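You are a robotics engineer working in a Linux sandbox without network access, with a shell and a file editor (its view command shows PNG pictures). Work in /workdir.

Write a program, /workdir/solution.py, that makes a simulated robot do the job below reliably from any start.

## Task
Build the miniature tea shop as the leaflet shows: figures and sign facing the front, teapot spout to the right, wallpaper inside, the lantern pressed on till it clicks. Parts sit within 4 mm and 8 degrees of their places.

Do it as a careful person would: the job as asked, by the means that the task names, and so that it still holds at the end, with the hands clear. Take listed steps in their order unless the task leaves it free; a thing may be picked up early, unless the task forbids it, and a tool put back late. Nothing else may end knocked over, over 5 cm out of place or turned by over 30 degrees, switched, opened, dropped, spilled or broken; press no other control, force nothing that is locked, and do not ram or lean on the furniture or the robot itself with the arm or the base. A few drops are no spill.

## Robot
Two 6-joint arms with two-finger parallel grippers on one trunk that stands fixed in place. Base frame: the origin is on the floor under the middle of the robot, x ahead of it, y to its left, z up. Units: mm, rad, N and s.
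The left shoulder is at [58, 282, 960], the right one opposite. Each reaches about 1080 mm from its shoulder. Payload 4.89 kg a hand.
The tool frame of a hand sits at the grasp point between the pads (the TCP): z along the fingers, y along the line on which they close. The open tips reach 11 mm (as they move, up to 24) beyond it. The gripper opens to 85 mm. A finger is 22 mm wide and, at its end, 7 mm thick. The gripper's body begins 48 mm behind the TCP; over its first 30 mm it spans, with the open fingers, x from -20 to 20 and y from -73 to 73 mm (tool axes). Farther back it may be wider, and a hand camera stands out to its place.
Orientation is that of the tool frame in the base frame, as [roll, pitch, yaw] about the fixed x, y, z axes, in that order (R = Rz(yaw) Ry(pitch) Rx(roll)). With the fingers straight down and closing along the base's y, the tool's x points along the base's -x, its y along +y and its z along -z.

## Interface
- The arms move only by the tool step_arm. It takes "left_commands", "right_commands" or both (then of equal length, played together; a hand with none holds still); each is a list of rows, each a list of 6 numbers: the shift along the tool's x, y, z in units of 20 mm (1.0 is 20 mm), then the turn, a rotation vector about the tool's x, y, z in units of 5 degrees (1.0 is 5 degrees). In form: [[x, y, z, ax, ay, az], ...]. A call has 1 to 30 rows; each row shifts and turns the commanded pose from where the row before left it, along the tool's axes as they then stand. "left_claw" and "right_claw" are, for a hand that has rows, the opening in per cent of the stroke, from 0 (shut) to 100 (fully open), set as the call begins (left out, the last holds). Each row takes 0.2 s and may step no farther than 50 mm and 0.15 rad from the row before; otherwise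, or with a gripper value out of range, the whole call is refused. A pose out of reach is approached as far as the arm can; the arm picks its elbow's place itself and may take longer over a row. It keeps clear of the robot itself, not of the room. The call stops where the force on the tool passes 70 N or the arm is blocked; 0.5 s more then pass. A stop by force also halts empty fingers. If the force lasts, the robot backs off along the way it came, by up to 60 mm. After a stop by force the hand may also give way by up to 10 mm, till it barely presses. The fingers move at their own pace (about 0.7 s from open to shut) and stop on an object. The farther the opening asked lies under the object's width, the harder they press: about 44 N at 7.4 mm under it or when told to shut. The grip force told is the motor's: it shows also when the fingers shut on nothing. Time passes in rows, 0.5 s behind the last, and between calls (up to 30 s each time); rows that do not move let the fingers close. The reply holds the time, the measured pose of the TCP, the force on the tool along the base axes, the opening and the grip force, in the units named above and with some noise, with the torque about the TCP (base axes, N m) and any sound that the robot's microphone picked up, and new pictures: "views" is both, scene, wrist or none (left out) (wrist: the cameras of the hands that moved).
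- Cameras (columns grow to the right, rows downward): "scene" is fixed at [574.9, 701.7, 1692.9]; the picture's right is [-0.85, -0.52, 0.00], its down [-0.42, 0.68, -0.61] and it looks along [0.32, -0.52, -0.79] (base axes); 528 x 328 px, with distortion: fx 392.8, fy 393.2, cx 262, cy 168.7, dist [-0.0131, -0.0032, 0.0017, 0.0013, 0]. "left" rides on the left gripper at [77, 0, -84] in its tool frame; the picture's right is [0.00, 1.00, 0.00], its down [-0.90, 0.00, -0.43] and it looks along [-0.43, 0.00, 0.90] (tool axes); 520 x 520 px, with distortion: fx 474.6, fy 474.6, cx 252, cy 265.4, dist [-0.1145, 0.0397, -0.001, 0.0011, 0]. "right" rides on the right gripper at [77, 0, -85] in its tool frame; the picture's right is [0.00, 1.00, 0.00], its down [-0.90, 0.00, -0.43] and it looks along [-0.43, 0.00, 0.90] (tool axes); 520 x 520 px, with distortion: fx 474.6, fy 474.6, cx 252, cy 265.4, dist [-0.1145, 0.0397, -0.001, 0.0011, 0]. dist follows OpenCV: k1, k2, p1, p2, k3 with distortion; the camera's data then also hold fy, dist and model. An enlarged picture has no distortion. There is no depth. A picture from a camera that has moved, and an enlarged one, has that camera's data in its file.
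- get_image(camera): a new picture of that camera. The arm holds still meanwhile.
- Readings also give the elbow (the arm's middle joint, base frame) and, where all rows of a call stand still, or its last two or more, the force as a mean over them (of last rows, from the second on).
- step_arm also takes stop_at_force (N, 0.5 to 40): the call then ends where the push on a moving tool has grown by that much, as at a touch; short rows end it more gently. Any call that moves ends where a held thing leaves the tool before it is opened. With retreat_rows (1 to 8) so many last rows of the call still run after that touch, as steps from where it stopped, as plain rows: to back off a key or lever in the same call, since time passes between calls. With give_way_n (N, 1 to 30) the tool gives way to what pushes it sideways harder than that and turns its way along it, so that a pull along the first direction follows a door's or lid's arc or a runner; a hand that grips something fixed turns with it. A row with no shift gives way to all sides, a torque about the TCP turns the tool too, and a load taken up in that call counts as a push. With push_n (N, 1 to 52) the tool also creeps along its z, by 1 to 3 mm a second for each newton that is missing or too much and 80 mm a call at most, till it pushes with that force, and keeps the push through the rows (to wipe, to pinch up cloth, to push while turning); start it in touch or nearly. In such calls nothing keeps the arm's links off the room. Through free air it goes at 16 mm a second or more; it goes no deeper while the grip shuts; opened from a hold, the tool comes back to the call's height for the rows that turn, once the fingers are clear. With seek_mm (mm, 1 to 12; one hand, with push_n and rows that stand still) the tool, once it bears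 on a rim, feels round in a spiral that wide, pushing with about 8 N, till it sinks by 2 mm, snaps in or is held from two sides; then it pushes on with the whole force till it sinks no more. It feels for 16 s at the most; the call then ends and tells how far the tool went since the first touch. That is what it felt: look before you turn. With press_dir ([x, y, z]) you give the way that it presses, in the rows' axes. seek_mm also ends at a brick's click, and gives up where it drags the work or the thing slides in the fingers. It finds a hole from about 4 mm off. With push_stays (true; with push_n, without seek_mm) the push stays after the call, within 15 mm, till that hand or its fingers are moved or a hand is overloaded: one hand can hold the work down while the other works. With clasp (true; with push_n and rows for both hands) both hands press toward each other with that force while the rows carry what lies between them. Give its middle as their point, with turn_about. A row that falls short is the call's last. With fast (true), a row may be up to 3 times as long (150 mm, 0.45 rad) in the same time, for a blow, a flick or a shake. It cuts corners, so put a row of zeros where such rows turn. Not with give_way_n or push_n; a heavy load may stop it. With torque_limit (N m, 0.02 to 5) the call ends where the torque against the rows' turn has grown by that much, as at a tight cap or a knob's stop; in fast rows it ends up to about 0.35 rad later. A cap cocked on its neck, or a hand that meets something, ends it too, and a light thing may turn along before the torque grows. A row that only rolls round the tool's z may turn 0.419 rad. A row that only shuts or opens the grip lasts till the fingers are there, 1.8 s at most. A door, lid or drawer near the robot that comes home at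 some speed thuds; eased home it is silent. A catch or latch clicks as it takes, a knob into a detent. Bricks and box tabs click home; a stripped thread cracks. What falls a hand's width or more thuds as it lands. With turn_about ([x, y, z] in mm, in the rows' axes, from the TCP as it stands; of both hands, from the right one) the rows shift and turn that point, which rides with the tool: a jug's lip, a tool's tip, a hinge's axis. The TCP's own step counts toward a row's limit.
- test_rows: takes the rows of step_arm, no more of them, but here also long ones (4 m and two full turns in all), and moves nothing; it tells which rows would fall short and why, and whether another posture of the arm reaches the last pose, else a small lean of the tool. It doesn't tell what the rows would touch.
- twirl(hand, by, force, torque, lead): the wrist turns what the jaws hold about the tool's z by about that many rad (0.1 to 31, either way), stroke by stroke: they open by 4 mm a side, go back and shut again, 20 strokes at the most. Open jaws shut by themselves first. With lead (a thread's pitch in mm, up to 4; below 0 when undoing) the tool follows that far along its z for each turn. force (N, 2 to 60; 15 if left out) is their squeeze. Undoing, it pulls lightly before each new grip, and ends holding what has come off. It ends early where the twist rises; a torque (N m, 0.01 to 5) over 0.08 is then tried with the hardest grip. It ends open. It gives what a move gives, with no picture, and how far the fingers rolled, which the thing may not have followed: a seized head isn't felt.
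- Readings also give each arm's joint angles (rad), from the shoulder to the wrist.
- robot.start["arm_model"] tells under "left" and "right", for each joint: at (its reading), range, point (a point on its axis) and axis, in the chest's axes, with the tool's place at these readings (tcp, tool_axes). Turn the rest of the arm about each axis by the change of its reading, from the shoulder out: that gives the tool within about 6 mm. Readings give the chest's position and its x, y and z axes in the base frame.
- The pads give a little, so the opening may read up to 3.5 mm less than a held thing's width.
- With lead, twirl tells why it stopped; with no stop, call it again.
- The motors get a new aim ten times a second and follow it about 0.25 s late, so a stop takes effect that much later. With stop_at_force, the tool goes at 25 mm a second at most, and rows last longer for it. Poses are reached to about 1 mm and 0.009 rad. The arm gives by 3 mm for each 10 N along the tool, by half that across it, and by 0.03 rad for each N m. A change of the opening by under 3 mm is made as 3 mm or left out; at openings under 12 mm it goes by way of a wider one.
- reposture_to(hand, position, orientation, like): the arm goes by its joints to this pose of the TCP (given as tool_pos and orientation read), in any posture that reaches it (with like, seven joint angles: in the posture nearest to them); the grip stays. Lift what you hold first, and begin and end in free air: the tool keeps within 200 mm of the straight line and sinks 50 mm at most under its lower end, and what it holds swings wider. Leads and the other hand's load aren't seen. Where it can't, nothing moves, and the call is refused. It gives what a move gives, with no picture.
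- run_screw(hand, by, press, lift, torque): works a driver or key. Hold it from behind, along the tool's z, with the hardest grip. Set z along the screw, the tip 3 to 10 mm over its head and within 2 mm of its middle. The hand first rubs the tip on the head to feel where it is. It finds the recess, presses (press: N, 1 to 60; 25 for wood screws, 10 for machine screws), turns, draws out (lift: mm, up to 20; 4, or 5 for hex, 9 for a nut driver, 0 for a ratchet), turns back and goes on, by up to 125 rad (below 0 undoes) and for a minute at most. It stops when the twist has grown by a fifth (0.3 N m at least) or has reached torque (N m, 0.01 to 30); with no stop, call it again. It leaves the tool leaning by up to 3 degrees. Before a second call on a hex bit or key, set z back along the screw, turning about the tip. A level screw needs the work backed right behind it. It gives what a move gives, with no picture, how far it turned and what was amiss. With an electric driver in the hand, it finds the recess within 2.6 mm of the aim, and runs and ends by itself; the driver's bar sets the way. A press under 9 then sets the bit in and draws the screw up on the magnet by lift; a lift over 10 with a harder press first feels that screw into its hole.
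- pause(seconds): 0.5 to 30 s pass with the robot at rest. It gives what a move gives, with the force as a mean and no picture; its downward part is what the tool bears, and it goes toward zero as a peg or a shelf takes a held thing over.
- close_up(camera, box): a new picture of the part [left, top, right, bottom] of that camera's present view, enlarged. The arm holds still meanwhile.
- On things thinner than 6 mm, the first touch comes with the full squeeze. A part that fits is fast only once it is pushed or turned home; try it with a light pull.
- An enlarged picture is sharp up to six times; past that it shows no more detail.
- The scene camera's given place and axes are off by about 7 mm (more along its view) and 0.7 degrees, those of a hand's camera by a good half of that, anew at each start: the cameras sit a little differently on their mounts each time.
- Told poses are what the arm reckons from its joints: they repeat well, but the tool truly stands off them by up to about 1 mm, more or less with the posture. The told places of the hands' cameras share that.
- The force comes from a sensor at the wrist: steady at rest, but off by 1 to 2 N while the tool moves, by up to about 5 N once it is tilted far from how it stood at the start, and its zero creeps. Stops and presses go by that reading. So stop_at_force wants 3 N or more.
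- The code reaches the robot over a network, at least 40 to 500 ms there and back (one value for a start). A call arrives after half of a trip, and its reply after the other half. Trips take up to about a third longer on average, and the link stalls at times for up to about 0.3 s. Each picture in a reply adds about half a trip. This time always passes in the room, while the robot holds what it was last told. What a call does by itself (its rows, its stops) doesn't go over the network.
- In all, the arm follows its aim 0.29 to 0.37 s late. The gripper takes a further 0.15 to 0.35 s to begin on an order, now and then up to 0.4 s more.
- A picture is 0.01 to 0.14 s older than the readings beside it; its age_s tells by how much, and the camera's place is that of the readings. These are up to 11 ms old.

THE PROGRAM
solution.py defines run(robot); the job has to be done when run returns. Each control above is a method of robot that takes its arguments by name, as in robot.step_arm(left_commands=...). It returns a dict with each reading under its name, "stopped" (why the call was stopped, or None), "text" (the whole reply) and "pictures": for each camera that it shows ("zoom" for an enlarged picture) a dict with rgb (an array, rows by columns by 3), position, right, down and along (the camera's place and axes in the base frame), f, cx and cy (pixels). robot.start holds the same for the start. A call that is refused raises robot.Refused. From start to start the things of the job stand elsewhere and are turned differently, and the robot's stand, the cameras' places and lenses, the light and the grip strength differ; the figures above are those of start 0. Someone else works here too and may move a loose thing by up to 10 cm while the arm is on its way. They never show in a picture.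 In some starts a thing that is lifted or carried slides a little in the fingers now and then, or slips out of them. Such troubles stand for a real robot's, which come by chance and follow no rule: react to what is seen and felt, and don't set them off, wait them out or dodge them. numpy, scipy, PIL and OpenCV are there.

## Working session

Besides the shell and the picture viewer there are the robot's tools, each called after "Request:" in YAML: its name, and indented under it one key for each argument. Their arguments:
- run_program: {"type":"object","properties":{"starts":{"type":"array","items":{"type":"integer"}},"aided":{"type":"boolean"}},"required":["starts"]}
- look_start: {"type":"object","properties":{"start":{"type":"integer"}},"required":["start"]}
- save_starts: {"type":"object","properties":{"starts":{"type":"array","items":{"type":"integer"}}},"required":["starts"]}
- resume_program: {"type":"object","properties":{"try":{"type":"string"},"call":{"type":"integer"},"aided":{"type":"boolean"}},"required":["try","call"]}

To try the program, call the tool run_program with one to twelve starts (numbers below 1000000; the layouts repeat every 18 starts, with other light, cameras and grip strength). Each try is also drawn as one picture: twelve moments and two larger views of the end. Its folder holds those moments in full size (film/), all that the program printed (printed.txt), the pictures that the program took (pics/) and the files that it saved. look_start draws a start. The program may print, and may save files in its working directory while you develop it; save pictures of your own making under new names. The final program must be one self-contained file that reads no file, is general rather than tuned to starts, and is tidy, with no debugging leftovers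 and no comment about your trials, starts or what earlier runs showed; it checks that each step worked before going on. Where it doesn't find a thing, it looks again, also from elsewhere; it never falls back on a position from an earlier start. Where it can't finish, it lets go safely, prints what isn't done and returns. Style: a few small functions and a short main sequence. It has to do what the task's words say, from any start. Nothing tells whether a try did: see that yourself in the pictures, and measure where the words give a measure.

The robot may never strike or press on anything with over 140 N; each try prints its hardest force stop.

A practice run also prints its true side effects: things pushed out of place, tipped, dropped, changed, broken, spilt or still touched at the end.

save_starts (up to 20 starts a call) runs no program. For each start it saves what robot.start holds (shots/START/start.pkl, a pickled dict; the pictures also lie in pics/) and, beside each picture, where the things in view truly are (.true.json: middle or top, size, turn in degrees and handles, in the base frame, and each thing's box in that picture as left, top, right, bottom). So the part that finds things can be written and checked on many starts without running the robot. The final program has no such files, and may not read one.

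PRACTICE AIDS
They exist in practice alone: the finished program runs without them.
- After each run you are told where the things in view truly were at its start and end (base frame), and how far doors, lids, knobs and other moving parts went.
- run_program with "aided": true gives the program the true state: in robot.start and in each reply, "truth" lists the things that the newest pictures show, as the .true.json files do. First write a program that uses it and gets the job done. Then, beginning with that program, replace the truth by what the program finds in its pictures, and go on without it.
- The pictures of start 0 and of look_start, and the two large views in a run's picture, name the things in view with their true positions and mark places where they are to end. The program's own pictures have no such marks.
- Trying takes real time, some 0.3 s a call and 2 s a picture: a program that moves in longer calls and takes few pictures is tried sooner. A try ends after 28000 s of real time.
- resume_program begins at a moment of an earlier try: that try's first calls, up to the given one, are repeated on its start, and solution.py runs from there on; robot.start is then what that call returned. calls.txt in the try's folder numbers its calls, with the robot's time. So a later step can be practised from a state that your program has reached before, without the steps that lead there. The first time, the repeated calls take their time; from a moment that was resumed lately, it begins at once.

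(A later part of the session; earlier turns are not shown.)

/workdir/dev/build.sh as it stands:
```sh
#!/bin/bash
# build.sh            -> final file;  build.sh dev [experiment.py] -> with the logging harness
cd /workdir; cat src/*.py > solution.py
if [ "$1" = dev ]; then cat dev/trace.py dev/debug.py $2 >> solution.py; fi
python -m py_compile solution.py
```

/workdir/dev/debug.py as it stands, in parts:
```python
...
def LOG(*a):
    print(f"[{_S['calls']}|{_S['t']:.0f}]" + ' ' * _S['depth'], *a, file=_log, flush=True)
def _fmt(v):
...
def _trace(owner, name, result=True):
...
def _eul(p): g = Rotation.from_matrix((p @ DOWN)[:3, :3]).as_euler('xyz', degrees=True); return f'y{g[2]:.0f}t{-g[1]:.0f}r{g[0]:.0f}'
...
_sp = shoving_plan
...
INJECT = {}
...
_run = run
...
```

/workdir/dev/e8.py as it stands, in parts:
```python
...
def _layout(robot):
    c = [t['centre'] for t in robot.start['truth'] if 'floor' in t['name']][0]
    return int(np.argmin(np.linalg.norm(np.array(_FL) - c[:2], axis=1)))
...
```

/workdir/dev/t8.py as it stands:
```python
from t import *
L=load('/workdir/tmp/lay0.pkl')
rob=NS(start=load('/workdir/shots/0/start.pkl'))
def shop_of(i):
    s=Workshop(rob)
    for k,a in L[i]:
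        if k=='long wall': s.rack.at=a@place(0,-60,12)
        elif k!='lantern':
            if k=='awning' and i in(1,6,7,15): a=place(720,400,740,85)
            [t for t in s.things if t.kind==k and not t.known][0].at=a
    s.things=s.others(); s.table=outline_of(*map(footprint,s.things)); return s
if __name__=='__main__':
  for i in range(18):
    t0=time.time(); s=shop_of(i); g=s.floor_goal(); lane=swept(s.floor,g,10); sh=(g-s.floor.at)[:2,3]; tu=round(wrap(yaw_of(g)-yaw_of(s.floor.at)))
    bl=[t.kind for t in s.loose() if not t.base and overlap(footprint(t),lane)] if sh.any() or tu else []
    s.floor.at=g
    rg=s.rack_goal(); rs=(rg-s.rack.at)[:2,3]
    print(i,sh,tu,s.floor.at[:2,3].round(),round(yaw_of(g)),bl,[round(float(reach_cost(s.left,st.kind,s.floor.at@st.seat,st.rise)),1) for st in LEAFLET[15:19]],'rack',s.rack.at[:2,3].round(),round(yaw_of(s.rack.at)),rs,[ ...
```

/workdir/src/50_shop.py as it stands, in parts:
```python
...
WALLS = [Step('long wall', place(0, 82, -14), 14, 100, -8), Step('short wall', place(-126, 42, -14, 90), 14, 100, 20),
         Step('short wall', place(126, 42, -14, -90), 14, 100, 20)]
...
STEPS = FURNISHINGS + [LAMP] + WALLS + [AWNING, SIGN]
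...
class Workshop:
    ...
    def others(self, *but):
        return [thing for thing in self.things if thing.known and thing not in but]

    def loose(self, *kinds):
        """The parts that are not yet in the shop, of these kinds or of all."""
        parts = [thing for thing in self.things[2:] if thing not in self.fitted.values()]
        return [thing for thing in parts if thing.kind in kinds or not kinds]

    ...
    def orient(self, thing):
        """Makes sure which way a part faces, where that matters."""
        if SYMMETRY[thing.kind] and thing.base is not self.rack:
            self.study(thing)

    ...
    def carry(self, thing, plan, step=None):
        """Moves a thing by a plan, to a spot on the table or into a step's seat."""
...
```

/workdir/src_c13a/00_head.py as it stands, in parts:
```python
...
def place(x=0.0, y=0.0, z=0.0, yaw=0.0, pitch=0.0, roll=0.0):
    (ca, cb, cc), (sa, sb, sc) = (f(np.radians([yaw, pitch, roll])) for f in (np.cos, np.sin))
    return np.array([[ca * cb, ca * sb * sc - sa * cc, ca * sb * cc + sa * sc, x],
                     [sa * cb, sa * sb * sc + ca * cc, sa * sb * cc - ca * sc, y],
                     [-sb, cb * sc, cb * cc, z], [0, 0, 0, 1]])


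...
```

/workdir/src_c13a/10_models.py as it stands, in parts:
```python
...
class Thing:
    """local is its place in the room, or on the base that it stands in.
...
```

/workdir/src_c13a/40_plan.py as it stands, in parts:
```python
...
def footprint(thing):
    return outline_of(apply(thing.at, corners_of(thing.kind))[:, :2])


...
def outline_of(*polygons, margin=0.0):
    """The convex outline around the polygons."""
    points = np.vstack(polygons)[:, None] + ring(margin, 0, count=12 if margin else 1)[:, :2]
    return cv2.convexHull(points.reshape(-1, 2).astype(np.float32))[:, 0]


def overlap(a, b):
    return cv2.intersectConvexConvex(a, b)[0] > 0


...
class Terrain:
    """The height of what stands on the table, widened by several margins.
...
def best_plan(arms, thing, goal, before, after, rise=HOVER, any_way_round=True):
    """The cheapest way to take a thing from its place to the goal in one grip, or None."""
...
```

```bash
cd /workdir; cat dev/debug.py dev/e8.py; cat dev/fin.py | head -50; nproc; free -g
```

```text
# ======== dev harness ========
import pickle, sys, time, traceback, copy, os, warnings; warnings.simplefilter("ignore")
np.set_printoptions(suppress=True, precision=1, linewidth=220)
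_log = open('log.txt', 'w')
_S = dict(calls=0, pics=[], shop=None, depth=0, truth=None, t=0)
def LOG(*a):
    print(f"[{_S['calls']}|{_S['t']:.0f}]" + ' ' * _S['depth'], *a, file=_log, flush=True)
def _fmt(v):
    if isinstance(v, Thing): return f'{v.kind}{_fmt(v.at) if v.known else None}'
    if isinstance(v, Load): return 'L' + str(np.r_[v.held[:3, 3]].round(1))
    if isinstance(v, Arm): return v.name
    if isinstance(v, Step): return v.kind
    if isinstance(v, Plan):
        g = Rotation.from_matrix((v.grip @ DOWN)[:3, :3]).as_euler('xyz', degrees=True)
        return f'Plan({v.cost:.1f} {v.arm.name} w{v.width} yaw{g[2]:.0f} tilt{-g[1]:.0f} x{v.grip[0,3]:.0f} ->{_fmt(v.goal)})'
    if isinstance(v, np.ndarray) and v.shape == (4, 4): return f'({v[0,3]:.1f},{v[1,3]:.1f},{v[2,3]:.1f},{yaw_of(v):.1f})'
    if isinstance(v, (list, tuple)): return '[' + ','.join(_fmt(x) for x in v[:22]) + ']'
    if isinstance(v, (float, np.floating)): return f'{v:.2f}'
    if isinstance(v, (View, Terrain, Eye, Workshop)): return type(v).__name__[0]
    if isinstance(v, np.ndarray) and v.size > 6: return 'arr'
    return str(v)
class _Robot:
    def __init__(s, r): s.r, s.start, s.Refused = r, r.start, r.Refused
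    def __getattr__(s, n):
        f = getattr(s.r, n)
        def g(**k):
            r = f(**k); _S['calls'] += 1; _S['t'] = r.get('time_s', _S['t'])
            if r.get('truth'): _S['tr'] = r['truth']
            if r.get('pictures'): _S['truth'] = r.get('truth'); _S['pic'] = list(r['pictures'].values())[0]
            odd = [l for l in r['text'].split('\n') if l and not l.startswith(('left', 'right', 'time', 'chest'))]
            h = 'left' if 'left_commands' in k else 'right'
            extra = {a: b for a, b in k.items() if 'commands' not in a and a != 'press_dir'}
            if n == 'step_arm' and (r['stopped'] or odd or 'push_n' in k or extra.get(h + '_claw') == 0):
                tail = [l for l in r['text'].split('\n') if l and not l.startswith(('left', 'right', 'time', 'chest'))]
                LOG('  ~', h, extra, 'pos', r[h + '_tool_pos'], 'F', r[h + '_force'], 'T', r[h + '_wrist_torque'], 'open', r[h + '_opening'], ' | '.join(tail).replace('the commanded pose', 'cp').replace('the force on the tool changed by as much as was asked; cp now lies on the row\'s line, as far along as the tool got', 'touch')[:260])
            return r
        return g
def _trace(owner, name, result=True):
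    f = getattr(owner, name) if owner else globals()[name]
    def g(*a, **k):
        args = [x for x in a if not isinstance(x, Workshop)]
        if result != 'only': LOG(name, *map(_fmt, args), *[f'{x}={_fmt(y)}' for x, y in k.items()])
        _S['depth'] += 1
        try: r = f(*a, **k)
        except Trouble as e:
            if not getattr(e, 'seen', 0): LOG('!! TROUBLE', e); e.seen = 1
            raise
        finally: _S['depth'] -= 1
        if result == 'only': LOG(name, *map(_fmt, args), '=', _fmt(r))
        elif result and r is not None: LOG(' =', _fmt(r))
        return r
    if owner: setattr(owner, name, g)
    else: globals()[name] = g
for _n in TRACE.split():
    if hasattr(Workshop, _n.rstrip('=')): _trace(Workshop, _n.rstrip('='), 'only' if _n.endswith('=') else True)
    elif _n.rstrip('=') in globals(): _trace(None, _n.rstrip('='), 'only' if _n.endswith('=') else True)
_look = Arm.look
def _look2(arm):
    v = _look(arm); shop = _S['shop']; fr = sys._getframe(1); names = []
    while fr and len(names) < 8: names.append(fr.f_code.co_name); fr = fr.f_back
    names = [n for n in names if n not in ('g', '<listcomp>')]
    pic = dict(_S['pic']); pic['rgb'] = cv2.imencode('.png', pic['rgb'])[1]
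    pickle.dump(dict(pic=pic, hand=arm.name, tool=arm.tool, opening=arm.opening, mount=arm.eye.mount, cast=arm.eye.cast, by=names, truth=_S['truth'], calls=_S['calls'],
                     things=[(t.kind, t.at, t.pieces is not MODELS[t.kind]) for t in shop.others()]), open(f'v{len(_S["pics"]):03d}.pkl', 'wb'))
    LOG(f'  pic v{len(_S["pics"]):03d}', arm.name, names[0]); _S['pics'].append(1)
    _check_truth(shop)
    return v
Arm.look = _look2
_init = Workshop.__init__
def _init2(shop, robot):
    _init(shop, robot); _S['shop'] = shop
Workshop.__init__ = _init2
def _checkpoint(shop, name):
    ix = lambda t: shop.things.index(t) if t in shop.things else None
    pickle.dump(dict(things=[(t.kind, t.local, ix(t.base)) for t in shop.things], fitted=[ix(t) for t in shop.fitted.values()], steps=[STEPS.index(s) for s in shop.fitted], table=shop.table,
                     eyes=[(a.eye.mount, a.eye.cast) for a in shop.arms], calls=_S['calls']), open(f'ck_{name}.pkl', 'wb'))
    LOG('checkpoint', name)
def _restore(robot, f):
    shop, c = Workshop(robot), pickle.load(open(f, 'rb'))
    shop.things[2:] = [Thing(k) for k, _, _ in c['things'][2:]]
    for t, (k, local, base) in zip(shop.things, c['things']): t.local, t.base = local, None if base is None else shop.things[base]
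    shop.fitted, shop.table = {STEPS[k]: shop.things[i] for k, i in zip(c.get('steps', range(99)), c['fitted'])}, c['table']
    for a, e in zip(shop.arms, c['eyes']): a.eye.mount, a.eye.cast = e
    _S['calls'] = c['calls']
    for a in shop.arms: a.swing = max(a.swing, (shop.table[:, 1] * a.side).max() + 225)
    return shop
_KIND={'shop floor':'floor','tea urn':'urn','cat figure':'cat','frog figure':'frog','rabbit figure':'rabbit','striped awning':'awning','shop sign':'sign','slotted wall block':'rack'}
def _kind(t):
    k = t['name'].replace('miniature ', '').replace('small ', ''); return _KIND.get(k, k)
def _mid(kind, at):
    p = apply(at, corners_of(kind)); return (p.min(0) + p.max(0)) / 2
def _true_off(kind, at):
    c = [t for t in _S['truth'] or [] if _kind(t) == kind]
    if not c: return None
    t = min(c, key=lambda t: np.linalg.norm(_mid(kind, at) - t['centre']))
    return np.r_[t['centre'] - _mid(kind, at), wrap(t['yaw'] - yaw_of(at), SYMMETRY[kind] or 1e-3), t['tilt']]
def _check_truth(shop):
    for th in shop.others():
        if th is _S.get('carried') or shop.table is None or th.kind in ('stool', 'short wall') and sum(_kind(t) == th.kind for t in _S['truth'] or []) < 2: continue
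        o = _true_off(th.kind, th.at)
        if o is not None and (abs(o[:3]).max() > 9 or o[4] > 5):
            if np.abs(_S.setdefault('told', {}).get(id(th), 0) - o).max() > 6: LOG('MOVED', _fmt(th), o)
            _S['told'][id(th)] = o
_take = Workshop.take
def _take2(shop, thing, plan):
    _S['carried'] = thing; return _take(shop, thing, plan)
Workshop.take = _take2
_confirm = Workshop.confirm
def _confirm2(shop, thing, arm):
    _S['carried'] = None; meant = thing.at
    try: _confirm(shop, thing, arm)
    finally: LOG('  placed', thing.kind, 'true-meant', _true_off(thing.kind, meant))
Workshop.confirm = _confirm2
_sits = sits
def sits(kind, at, meant, *a):
    r = _sits(kind, at, meant, *a)
    if not a: LOG('  sits', kind, r, untwist(inv(meant) @ at))
    return r
_inspect, _locate, _in_hand = Workshop.inspect, Workshop.locate, Workshop.in_hand
def _spy(f, store):
    def g(*a, **k):
        fit0, out = globals()['fit'], []
        def spy(*a, **k): out.append(fit0(*a, **k)); return out[-1]
        globals()['fit'] = spy
        try: r = f(*a, **k)
        finally: globals()['fit'] = fit0; _S.setdefault(store, []).append(round(max(o[1] for o in out), 2))
        _S[store + 'r'] = _S.get(store + 'r', []) + [r]
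        return r
    return g
Workshop.locate, Workshop.in_hand = _spy(_locate, 'loc'), _spy(_in_hand, 'inh')
def _inspect2(shop, arm, load, support, aside):
    old, oldheld, before = load.seen, load.held, support.at; _S.update(loc=[], inh=[], inhr=[])
    at = _inspect(shop, arm, load, support, aside)
    own = [] if load.thing.kind in SUNK else ['SLID' if load.seen is not old else 'still', untwist(inv(old) @ _S['inhr'][0])]
    LOG('  inspect', support.kind, untwist(inv(before) @ at), f"{(_S['loc'] or [0])[0]:.2f}", *own,
        *(['aside', untwist(inv(oldheld) @ load.held), _S['loc'][1:]] if len(_S['loc']) > 1 else []), _S['inh'], 'true', _true_off(load.thing.kind, arm.tool @ load.held))
    return at
Workshop.inspect = _inspect2
_lower = Workshop.lower
def _lower2(shop, arm, load, goal, engage):
    r = _lower(shop, arm, load, goal, engage); LOG('  lowered', load.thing.kind, r, untwist(inv(goal) @ arm.tool @ load.held)); return r
Workshop.lower = _lower2
_fu = fit_upright
def fit_upright(*a, **k):
    r = _fu(*a, **k); _S['merit'] = r.merit
    return r
_far = fit_any_way_round
def fit_any_way_round(sights, thing, *a):
    r = _far(sights, thing, *a)
    if sys._getframe(1).f_code.co_name in ('study', 'take_stock'): LOG('  way', thing.kind, f'm{r.merit:.2f}', untwist(inv(a[0]) @ r.at)[[0, 1, 5]], len(sights))
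    return r
_refit = Workshop.refit
def _refit2(shop, thing, views):
    b = thing.at; r = _refit(shop, thing, views); d = untwist(inv(b) @ thing.at)
    if len(views) == 1 or not r or thing.kind == 'rack' or abs(d).max() > 3: LOG('  refit', _fmt(thing), f"m{_S['merit']:.2f} d{d[[0, 1, 5]]}" + ('' if r else ' FAILED'))
    return r
Workshop.refit = _refit2
_install = Workshop.install
def _install2(shop, step):
    _checkpoint(shop, len(shop.fitted)); return _install(shop, step)
Workshop.install = _install2
_survey = Workshop.survey
def _survey2(shop):
    _survey(shop); _checkpoint(shop, 's'); LOG('mounts', *[untwist(a.eye.mount).round(2).tolist() for a in shop.arms]); LOG(_fmt(shop.things))
Workshop.survey = _survey2
_hunt, _ff = Workshop.hunt, fit_fallen
def fit_fallen(views, kind, known, area, *g):
    t0 = time.time(); r = _ff(views, kind, known, area, *g)
    LOG('  fallen?', kind, f'm{r.merit:.2f} n{r.count}', Thing(kind, r.at).middle, 'up', r.at[2, :3] * 10, 'lean', round(lean_of(r.at)), 'true', _true_off(kind, r.at), len(views), f'{time.time() - t0:.0f}s')
    return r
def _hunt2(shop, thing):
    _S['carried'] = thing; LOG('hunt', thing.kind, apply(thing.clue, middle_of(thing.kind))); _checkpoint(shop, f"h{_S['calls']}"); _hunt(shop, thing)
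    LOG('  hunted', _fmt(thing), thing.base and thing.base.kind, 'fallen' * thing.fallen); _S['carried'] = None
Workshop.hunt = _hunt2
_rp = Workshop.rescue_plan
def _eul(p): g = Rotation.from_matrix((p @ DOWN)[:3, :3]).as_euler('xyz', degrees=True); return f'y{g[2]:.0f}t{-g[1]:.0f}r{g[0]:.0f}'
def _rp2(shop, thing):
    _checkpoint(shop, f"r{_S['calls']}")
    r = _rp(shop, thing)
    if not r: return LOG('  rescue NONE')
    p, st = r
    LOG('  rescue', f'{p.arm.name} w{p.width} c{p.cost:.1f} {_eul(thing.at @ p.grip)}>{_eul(p.goal @ p.grip)}', _fmt(p.goal), 'up', p.goal[2, :3], 'R' if st else ''); return p, st
Workshop.rescue_plan = _rp2
_sp = shoving_plan
def shoving_plan(*a):
    r = _sp(*a); LOG('  rescue shove', r[0].name, _fmt(r[1]), _eul(r[1]), r[2][:2, 3]); return r
_pf = pull_free
def pull_free(arm, load):
    f, c = arm.tare, _S['calls']
    try: _pf(arm, load)
    finally: LOG('  weight', load.thing.kind, round(f - arm.reading('force')[2], 1), 'calls', _S['calls'] - c)
INJECT = {}
_travel = Workshop.travel
def _travel2(shop, arm, goal, load=None, opening=None):
    if not (load and INJECT.get(load.thing.kind) and load.thing not in _S.setdefault('dropped', [])): return _travel(shop, arm, goal, load, opening)
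    _S['dropped'].append(load.thing); part = INJECT[load.thing.kind].pop(0)
    def follow(poses, **k):
        del arm.follow; n = max(1, min(len(poses) - 1, int(part * len(poses))))
        s = arm.follow(poses[:n])
        if s: return s
        arm.follow(poses[n:n + 4], opening=arm.opening + 16); arm.grip(0)
        LOG('INJECTED DROP', load.thing.kind, _fmt(arm.tool)); return 'injected drop'
    arm.follow = follow
    return _travel(shop, arm, goal, load, opening)
Workshop.travel = _travel2
_run = run
def run(robot):
    t0 = time.time()
    try: (globals().get('experiment') or _run)(_Robot(robot))
    except Exception:
        LOG(traceback.format_exc()); print(traceback.format_exc()[-500:])
    LOG('end; real', round(time.time() - t0))
def _resume(robot, *cks):
    def gap(ck):
        run, name = ck.split(':'); c = pickle.load(open(f'/workdir/runs/{run}/ck_{name}.pkl', 'rb'))['calls']
        t = [float(l.split()[1]) for l in open(f'/workdir/runs/{run}/calls.txt') if l.split()[0] == str(c)]
        return abs(t[0] - robot.start['time_s'])
    ck = min(cks, key=gap); LOG('resumed', ck, gap(ck))
    return _restore(robot, '/workdir/runs/%s/ck_%s.pkl' % tuple(ck.split(':'))), ck
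_FL = [(908,104),(864,-40),(820,47),(897,149),(890,60),(919,31),(856,49),(907,91),(883,47),(889,-6),(794,64),(915,126),(903,55),(857,111),(818,94),(876,155),(858,55),(827,21)]
def _layout(robot):
    c = [t['centre'] for t in robot.start['truth'] if 'floor' in t['name']][0]
    return int(np.argmin(np.linalg.norm(np.array(_FL) - c[:2], axis=1)))
def experiment(robot):
    r = np.random.default_rng(int(abs(robot.start['left_tool_pos'][0]) * 10) + int(robot.start['pictures']['left']['f'] * 10))
    u = lambda n=1: list(r.uniform(0.2, 1, n)); lay = _layout(robot); globals()['TRIES'] = 5
    if lay in (15, 11):
        fetch, install, st = Workshop.fetch_floor, Workshop.install, set()
        Workshop.fetch_floor = lambda shop: len(shop.fitted) >= 15 and fetch(shop)
        def install2(shop, step):
            n = STEPS.index(step)
            if n in (16, 19) and n not in st:
                st.add(n); LOG('INJECTED drag')
                shop.slide(shop.floor, [t for t in shop.fitted.values() if t.kind in BOXES], place(-25 if n == 16 else 30, -40) @ shop.floor.at @ place(yaw=8))
            install(shop, step)
        Workshop.install = install2
    elif lay not in (1, 3):
        INJECT['short wall'] = [u()[0]] if r.random() < 0.4 else u(2); INJECT['counter'] = u()
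        if r.random() < 0.7: INJECT['awning'] = u()
    LOG('INJECTED plan', lay, {k: np.round(v, 2).tolist() for k, v in INJECT.items()})
    _run(robot)
import sys,glob,cv2,numpy as np
# fin.py RUN : of the last four hand pictures the one that shows most of the shop's inside
ims=[]
for d in sorted(sum([glob.glob(f'/workdir/runs/{p}*') for p in sys.argv[1:]],[])):
    fs=sorted(glob.glob(d+'/pics/*.png'),key=lambda f:int(f.split('/')[-1].split('_')[0]))[-4:]
    def score(im):
        h,s,v=cv2.cvtColor(im,cv2.COLOR_BGR2HSV).transpose(2,0,1); return ((h>75)&(h<112)&(s>70)&(v>50)).sum()
    im=max(map(cv2.imread,fs),key=score)[::-1,::-1][40:500,30:490]
    im=cv2.resize(im,(390,390),interpolation=cv2.INTER_AREA); cv2.putText(im,d[-3:],(3,14),0,.5,(0,255,255),1); ims.append(im)
while len(ims)%4: ims.append(ims[0]*0)
cv2.imwrite('/workdir/tmp/a.png',np.vstack([np.hstack(ims[i:i+4]) for i in range(0,len(ims),4)]))
2
               total        used        free      shared  buff/cache   available
Mem:               3           0           3           0           0           3
Swap:              0           0           0
```

```bash
cd /workdir; cat dev/trace.py; cat dev/dry.py; cd dev; python - <<'E'
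s=open('debug.py').read()
s=s.replace("r = _sp(*a); LOG('  rescue shove', r[0].name, _fmt(r[1]), _eul(r[1]), r[2][:2, 3]); return r","r = _sp(*a); LOG('  rescue shove', *((r[0].name, _fmt(r[1]), _eul(r[1]), r[2][:2, 3]) if r else ['NONE'])); return r")
open('debug.py','w').write(s)
E
python fin.py 044
```

```text
TRACE = 'install slide study seize take_stock press_lantern relay_plan= floor_goal= rack_goal= learn_mount='
from t import *
import t8
def rand_shop(seed):
    r=np.random.default_rng(seed); s=Workshop(t8.rob)
    def put(t,f,gap):
        for _ in range(3000):
            t.local=f()
            if np.linalg.norm(s.right.base-t.at[:2,3])>1030 and t.kind not in('floor','rack','awning'): continue
            if not any(overlap(outline_of(footprint(t),margin=gap),footprint(o)) for o in s.others(t) if not o.base): return
        raise Trouble('layout')
    put(s.floor,lambda:place(r.uniform(790,925),r.uniform(-45,160),762,-90+r.uniform(-5,5) if r.random()<.5 else r.uniform(-180,180)),0)
    put(s.rack,lambda:place(r.uniform(845,1000),r.uniform(265,515),762,r.uniform(-115,-68)),18)
    for t in s.things[2:]:
        if t.kind=='awning': put(t,lambda:place(r.uniform(660,760),r.uniform(330,540),740,90+r.uniform(-25,25)),20)
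    for t in s.things[2:]:
        if not t.known:
            fig=t.kind in('cat','frog','rabbit')
            put(t,lambda:place(r.uniform(645,800 if fig else 1085),r.uniform(-530,130),740,r.uniform(-180,180)),28)
    s.table=outline_of(*map(footprint,s.things)); return s
def dry(s):
    log=[]
    for a in s.arms: a.swing=max(a.swing,(s.table[:,1]*a.side).max()+225)
    def carry(thing,plan,step=None):
        sup=step and s.support(step); g=Rotation.from_matrix((plan.grip@DOWN)[:3,:3]).as_euler('xyz',degrees=True)
        if not step: log.append('r:'+thing.kind[:4])
        elif step.kind in SUNK or step is AWNING or plan.cost>2.5: log.append(f'{thing.kind[:2]}{plan.arm.name[0].upper()}{-g[1]:.0f}'+(f'c{plan.cost:.1f}' if plan.cost>2.5 else ''))
        if step and step.kind in SUNK:
            o=s.partner(plan.arm); at=raised(plan.goal,step.engage+22); mid=apply(at,corners_of(thing.kind).mean(0)/2); T=Terrain(s.others())
            n=[y for y in(-45,-10,-80) if viewpoint(o,mid,400,near([y*o.side],20),(35,28,42),T) is not None]
            if len(n)<3: log.append(f'aside{n}')
        if step is AWNING and abs(wrap(yaw_of(plan.goal)-yaw_of(s.floor.at)))>90: log.append('AWNING-TURNED')
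        thing.local,thing.base=(inv(sup.at)@plan.goal if step else plan.goal),sup
    def slide(slab,handle,goal):
        if footprint_shift(slab,goal)<8: return
        lane=swept(slab,goal,10)
        for thing in s.loose():
            if not thing.base and overlap(footprint(thing),lane): carry(thing,s.relay_plan(thing,keep_off=[lane]))
        log.append('by:'+s.drawing_plan(slab,handle,goal)[0].kind[:4])
        log.append(f'{slab.kind}{(goal-slab.at)[:2,3].round().astype(int)}{wrap(yaw_of(goal)-yaw_of(slab.at)):.0f}'); slab.at=goal
    s.carry,s.slide=carry,slide; s.study=lambda t:None; s.survey=s.press_lantern=s.review=lambda *a:None
    s.check_shop=s.take_stock=lambda: 0; s.attempt=lambda f,*a: f(*a); inst=s.install; s.install=lambda st: s.loose(st.kind) and inst(st)
    log.append(f'F{s.floor.at[0,3]:.0f},{s.floor.at[1,3]:.0f},{yaw_of(s.floor.at):.0f}')
    try: build(s)
    except Trouble as e: log.append('!!!! '+str(e))
    if SIGN in s.fitted: log.append(f'sign{wrap(yaw_of(s.fitted[SIGN].at)-yaw_of(s.floor.at)):.0f}')
    return ' '.join(log)+f' fitted {len(s.fitted)} loose {len(s.loose())}'
if __name__=='__main__':
    for i in range(int(sys.argv[1]),int(sys.argv[2])):
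        t0=time.time()
        try: s=t8.shop_of(i) if i<18 else rand_shop(i)
        except Trouble: continue
        print(i,dry(s),f'{time.time()-t0:.0f}s',flush=True)
```

View /workdir/tmp/a.png

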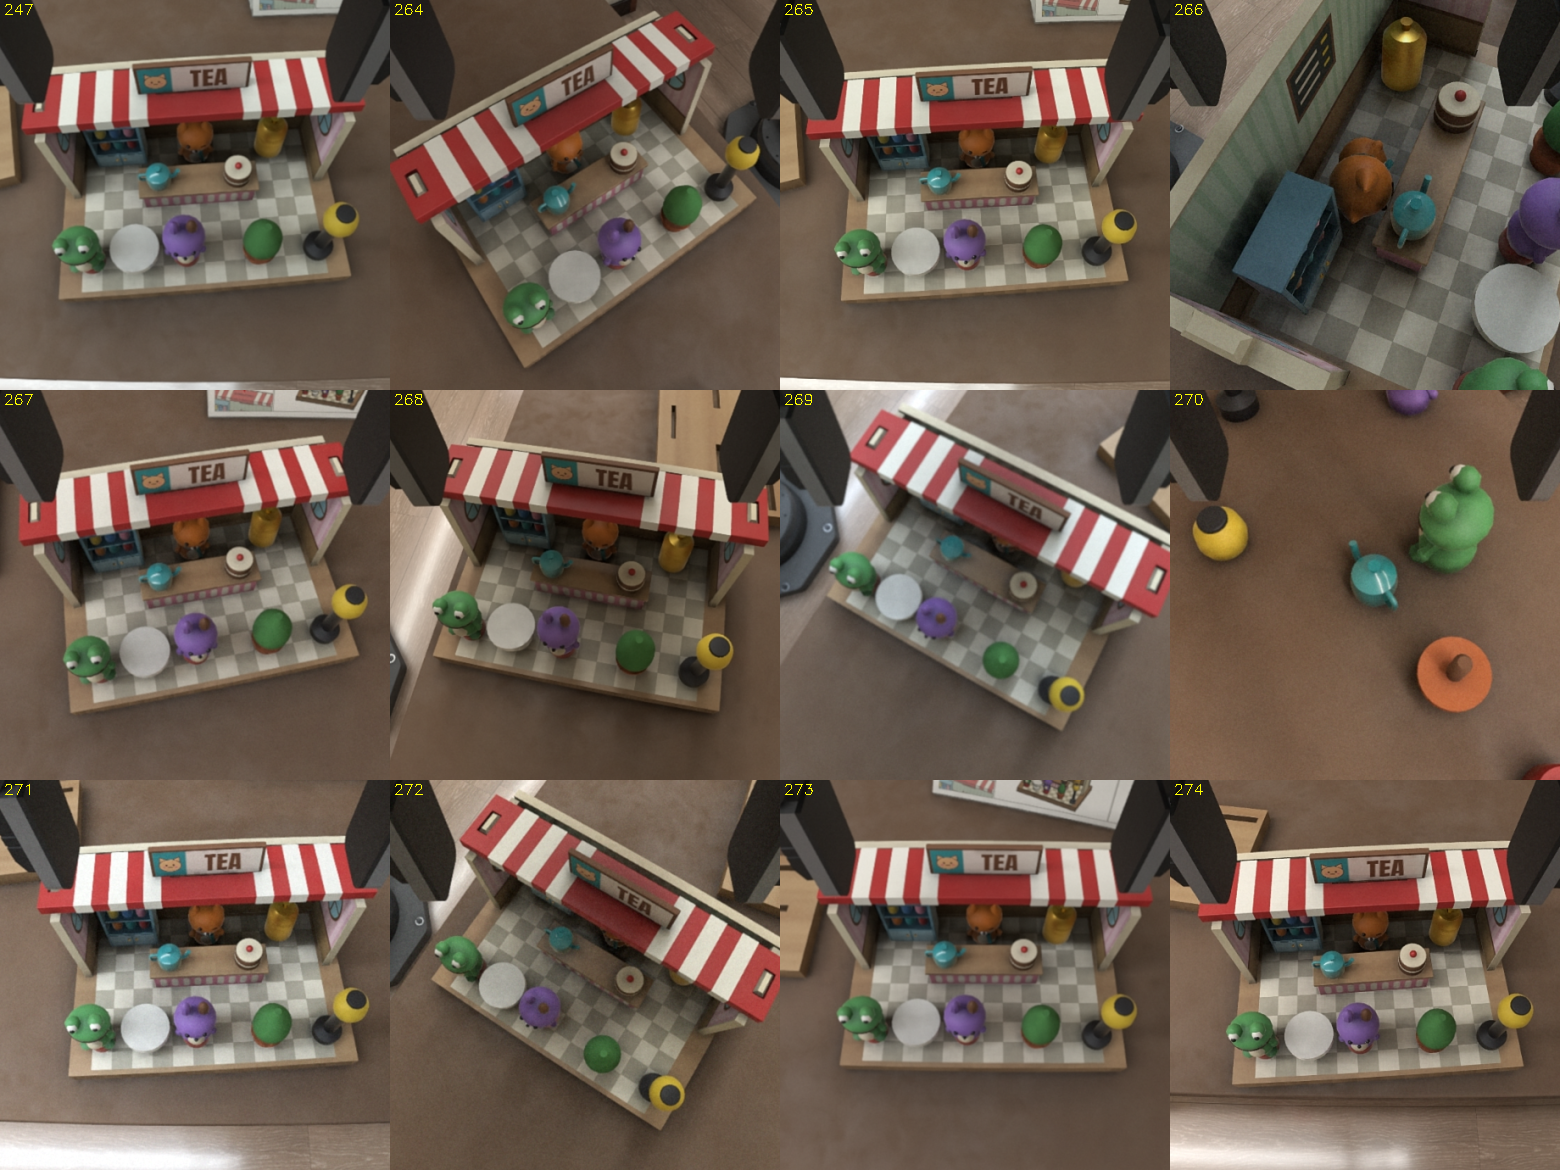

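```bash
cd /workdir; cat dev/t.py; bash dev/build.sh; cd dev; (timeout 560 python dry.py 0 9 > ../tmp/d1.txt 2>&1 &  timeout 560 python dry.py 9 18 > ../tmp/d2.txt 2>&1; wait); cut -c1-260 ../tmp/d1.txt ../tmp/d2.txt
```

```text
import sys, pickle, glob, time
from types import SimpleNamespace as NS
src=''.join(open(f).read() for f in sorted(glob.glob('/workdir/src/*.py')))
import os, tempfile; _d=tempfile.mkdtemp(); open(_d+'/sol.py','w').write(src); sys.path.insert(0,_d)
import sol
from sol import *
np.set_printoptions(suppress=True,precision=2,linewidth=200)
def load(f): return pickle.load(open(f,'rb'))
def toolof(r,h):
    a=np.degrees(r[h+'_orientation']); return place(*r[h+'_tool_pos'],a[2],a[1],a[0])
def oldview(f,eye=None):
    p=load(f); h=p['hand']; return View(p,eye or Eye(),toolof(p['reading'],h),p['reading'][h+'_opening'])
KIND={'shop floor':'floor','tea urn':'urn','cat figure':'cat','frog figure':'frog','rabbit figure':'rabbit','long wall':'long wall','short wall':'short wall','striped awning':'awning','shop sign':'sign','slotted wall block':'rack'}
def truth_things(truth):
    out=[]
    for t in truth:
        k=t['name'].replace('miniature ','').replace('small ',''); k=KIND.get(k,k)
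        if k not in MODELS: continue
        z=762 if k in('floor','rack') else t['foot_top_z'][0]
        out.append(Thing(k,place(*t['centre'][:2],z,t['yaw'])))
    return out
def draw(view,things,behind=False,colour=(0,255,255),im=None,s=2):
    if im is None: im=cv2.resize(np.clip(view.rgb,0,255).astype(np.uint8)[...,::-1],None,fx=s,fy=s,interpolation=cv2.INTER_CUBIC)
    for t in things:
        own=outlines(view,t.pieces,t.at)
        if not own: continue
        oth=scenery(view,[o for o in things if o is not t],behind)
        for p in edge_marks(view,own,oth)[1]:
            cv2.circle(im,tuple(int(round(v)) for v in (p+.5)*s-.5),0,colour,-1)
    return im
def crop(view,im,P,half,s=2,out=300):
    uv,d=view.project(np.array(P,float)); h=half*view.f/d*s; c=(uv+.5)*s
    k=out/(2*h); M=np.array([[-k,0,out/2+k*c[0]],[0,-k,out/2+k*c[1]]])
    return cv2.warpAffine(im,M,(out,out),flags=cv2.INTER_LINEAR)
def mont(ims,cols,f='/workdir/tmp/a.png'):
    ims=list(ims)
    while len(ims)%cols: ims.append(ims[0]*0)
    cv2.imwrite(f,np.vstack([np.hstack(ims[i:i+cols]) for i in range(0,len(ims),cols)]))
def run_dir(r): return sorted(glob.glob(f'/workdir/runs/{r}*'))[0]
def vload(r,i,mount=None):
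    d=load(f'{run_dir(r)}/v{i:03d}.pkl'); p=dict(d['pic']); p['rgb']=cv2.imdecode(p['rgb'],1)
    e=Eye(); e.mount,e.cast=d['mount'] if mount is None else mount,d['cast']
    v=View(p,e,d['tool'],d['opening']); v.things=[Thing(t[0],t[1],Thing('floor',np.eye(4)) if t[2] else None) for t in d['things']]; v.d=d; v.truth=truth_things(d['truth'] or [])
    return v
def label(im,s):
    im=np.ascontiguousarray(im); cv2.putText(im,s,(3,14),0,.5,(0,255,255),1); return im
0 F908,104,-88 r:cat r:stoo r:awni by:floo floor[-150   45]0 r:coun by:sign rack[-50   0]0 loL-12 shL0 shL0 by:sign rack[50  0]0 awL0 siL0 sign0 fitted 19 loose 0 27s
1 F864,-40,-87 r:urn r:bush by:floo floor[-110    0]0 by:sign rack[-90  15]0 loL-20 shL0 shL-20 by:sign rack[ 90 -15]0 awL0 siL0 sign0 fitted 19 loose 0 24s
2 F820,47,-30 by:floo floor[-30  45]28 r:coun by:sign rack[-50   0]0 loL0 shL0 shL-20 by:sign rack[50  0]0 awL0 siL0 sign0 fitted 19 loose 0 21s
3 F897,149,-91 r:stoo by:floo floor[-60 -15]0 r:dres by:sign rack[-60   0]0 loL-20 shL0 shL-12 by:sign rack[60  0]0 awL0 siL-12 sign0 fitted 19 loose 0 21s
4 F890,60,-87 r:urn r:tabl by:floo floor[-130   45]0 r:coun by:sign rack[-40   0]0 loL0 shL0 shL-12 by:sign rack[40  0]0 awL0 siL0 sign0 fitted 19 loose 0 24s
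5 F919,31,-90 r:coun r:cake r:tabl by:floo floor[-180   15]0 r:dres by:sign rack[-30   0]0 loL-12 shL0 shL-12 by:sign rack[30  0]0 awL0 siL0 sign0 fitted 19 loose 0 23s
6 F856,49,-156 r:plan by:floo floor[-60  15]-14 r:coun by:sign rack[-110   90]0 loL0 shL-28 shL0 by:sign rack[110 -90]0 awL0 siL0 sign0 fitted 19 loose 0 20s
7 F907,91,-88 r:urn r:plan r:bush by:floo floor[-160  -15]0 loL0 shL0 shL-12 awL0 siL0 sign0 fitted 19 loose 0 22s
8 F883,47,-88 r:lamp by:floo floor[-140   30]0 by:sign rack[-60   0]0 loL0 shL0 shL-12 by:sign rack[60  0]0 awL0 siL0 sign0 fitted 19 loose 0 27s
9 F889,-6,-91 r:urn r:tabl r:bush by:floo floor[-130   15]0 r:awni by:sign rack[-70   0]0 loL-12 shL0 shL-12 by:sign rack[70  0]0 awL0 siL0 sign0 fitted 19 loose 0 25s
10 F794,64,-177 r:awni by:sign rack[-90   0]0 loL0 shL-35 shL0 by:sign rack[90  0]0 awL0 siL0 sign0 fitted 19 loose 0 21s
11 F915,126,-91 r:stoo by:floo floor[-120  -30]0 loL-12 shL0 shL-12 awL0 siL0 sign0 fitted 19 loose 0 23s
12 F903,55,-175 r:urn r:stoo by:floo floor[-110    0]14 loL-12 shL-20 shL0 awL0 siL0 sign0 fitted 19 loose 0 23s
13 F857,111,-85 by:floo floor[-70 -30]0 loL-12 shL0 shL-12 awL0 siL0 sign0 fitted 19 loose 0 21s
14 F818,94,96 by:floo floor[-40 -30]0 by:sign rack[-50 -15]0 loL0 shL0 shL0 by:sign rack[50 15]0 awL0 siL0 sign0 fitted 19 loose 0 17s
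15 F876,155,-89 r:cat r:plan by:floo floor[-70 -75]0 loL-20 shL0 shL-20 awL0 siL0 sign0 fitted 19 loose 0 18s
16 F858,55,-29 by:floo floor[-90  45]28 r:coun by:sign rack[-20   0]0 loL0 shL0 shL-12 awL0 siL0 sign0 fitted 19 loose 0 21s
17 F827,21,-12 r:bush by:floo floor[-70  45]14 by:sign rack[-40   0]0 loL-12 shL0 shL-12 by:sign rack[40  0]0 awL0 siL0 sign0 fitted 19 loose 0 21s
```

```bash
cd /workdir; cat > dev/e12.py <<'E'
for _n in ('make_room', 'free_one'): _trace(Workshop, _n)
def experiment(robot):
    r = np.random.default_rng(int(abs(robot.start['left_tool_pos'][0]) * 10) + int(robot.start['pictures']['left']['f'] * 10))
    lay = _layout(robot); globals()['TRIES'] = 7
    late = {5: 'cat', 8: 'cat', 11: 'cat', 14: 'urn', 6: 'urn', 9: 'dresser', 12: 'cake'}.get(lay)
    if late:
        undone, st = Workshop.undone, set()
        def undone2(shop, steps):
            if all(w in shop.fitted for w in WALLS) and not st:
                st.add(1)
                if lay in (5, 8, 11, 14, 12): INJECT[late] = [r.uniform(0.85, 1)]
                LOG('INJECTED late', late)
            return [s for s in undone(shop, steps) if st or s.kind != late or len(steps) == len(STEPS)]
        Workshop.undone = undone2
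    elif lay in (7, 10, 13):
        INJECT['awning'] = [r.uniform(0.6, 0.95)]
    else:
        fetch, st = Workshop.fetch_floor, set()
        def fetch2(shop):
            fetch(shop)
            if st: return
            st.add(1); victim = shop.loose('teapot' if lay == 15 else 'cake')[0]; shop.orient(victim)
            for kind, angles in (('frog', (90, 75, 105)), ('rabbit', (-90, -75, -105)), ('lamp post', (0, 180, 20, 160))):
                thing = shop.loose(kind)[0]; shop.orient(thing)
                before, after = Terrain(shop.others()), Terrain(shop.others(thing))
                for d, a, yaw in product((36, 40, 45), angles, range(0, 360, 45)):
                    goal = victim.at @ place(yaw=a) @ place(d, yaw=yaw)
                    if any(overlap(outline_of(footprint(Thing(kind, goal)), margin=2), footprint(o)) for o in shop.others(thing)): continue
                    plan = best_plan(shop.arms, thing, goal, before, after)
                    if plan:
                        LOG('INJECTED neighbour', kind, d, a); shop.carry(thing, plan); break
        Workshop.fetch_floor = fetch2
    LOG('INJECTED plan', lay, late, {k: np.round(v, 2).tolist() for k, v in INJECT.items()})
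    _run(robot)
E
bash dev/build.sh dev dev/e12.py; cat dev/sum.py | head -30
```

```text
import sys,glob,re
# sum.py RUNPREFIX... : only the odd lines of the logs
def nums(s): return [float(x) for x in re.findall(r'-?\d+\.?\d*',s)]
for pre in sys.argv[1:]:
  for d in sorted(glob.glob(f'/workdir/runs/{pre}*')):
    print('==',d.split('/')[-1]); cur=''; seen=None
    for l in open(d+'/log.txt'):
        l=re.sub(r' +',' ',l.rstrip()); l=re.sub(r'\.0\b','',l); l=re.sub(r'(\d)\.(?=[ \]])',r'\1',l); b=l.split('] ',1)[-1]; show=False
        if b.startswith(('install','slide','press_l')): cur=b.split('(')[0].replace('install ','')
        if 'TROUBLE' in b or b.startswith(('end;','take_stock','Traceback','MOVED','INJECTED','fallen?','hunted','rescue')) or 'Error' in b: show=True
        elif b.startswith('~'):
            if 'seek_mm' in b: show=True; l=l.split('~')[0]+'seek '+(re.search(r'touch: (\[.*?\])',b) or [0,'?'])[1]+b.split('):')[-1][:28]
            elif 'heard' in b: show=True; l=l.split('~')[0]+re.search(r'\{.*?\}',b)[0]+' '+b[b.index('heard'):][:40]
            elif 'stopped' in b and 'touch' not in b: show=True; l=l.split('~')[0]+b[b.index('stopped'):][:80]
        elif b.startswith('refit'):
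            m=float(re.search(r' m(\d\.?\d*)',b)[1]); dd=nums(b.split(' d[')[1]); show=m<.22 or max(map(abs,dd[:2]))>2.2 or abs(dd[2])>3.5
        elif b.startswith('inspect'):
            n=nums(b); show='SLID' in b or n[6]<.6 or max(map(abs,n[:3]))>2.2 or 'aside' in b and max(map(abs,nums(b.split('aside')[1])[:6]))>1.6
        elif b.startswith('way'): n=nums(b); show=n[0]<.22 or max(map(abs,n[1:3]))>3.5 or abs(n[3])>5 or n[4]<3
        elif b.startswith('sits'): show='False' in b
        elif b.startswith('placed'): n=nums(b.split('meant')[1]); show=len(n)==5 and (n.__setitem__(2,n[2]+3*('cake' in b)) or max(map(abs,n[:3]))>2.9 or abs(n[3])>3.5 or n[4]>1)
        elif b.startswith('lowered'): show='False' in b or abs(nums(b)[2])>1.9
        if show: print(f'{cur}:',l[:200])
```

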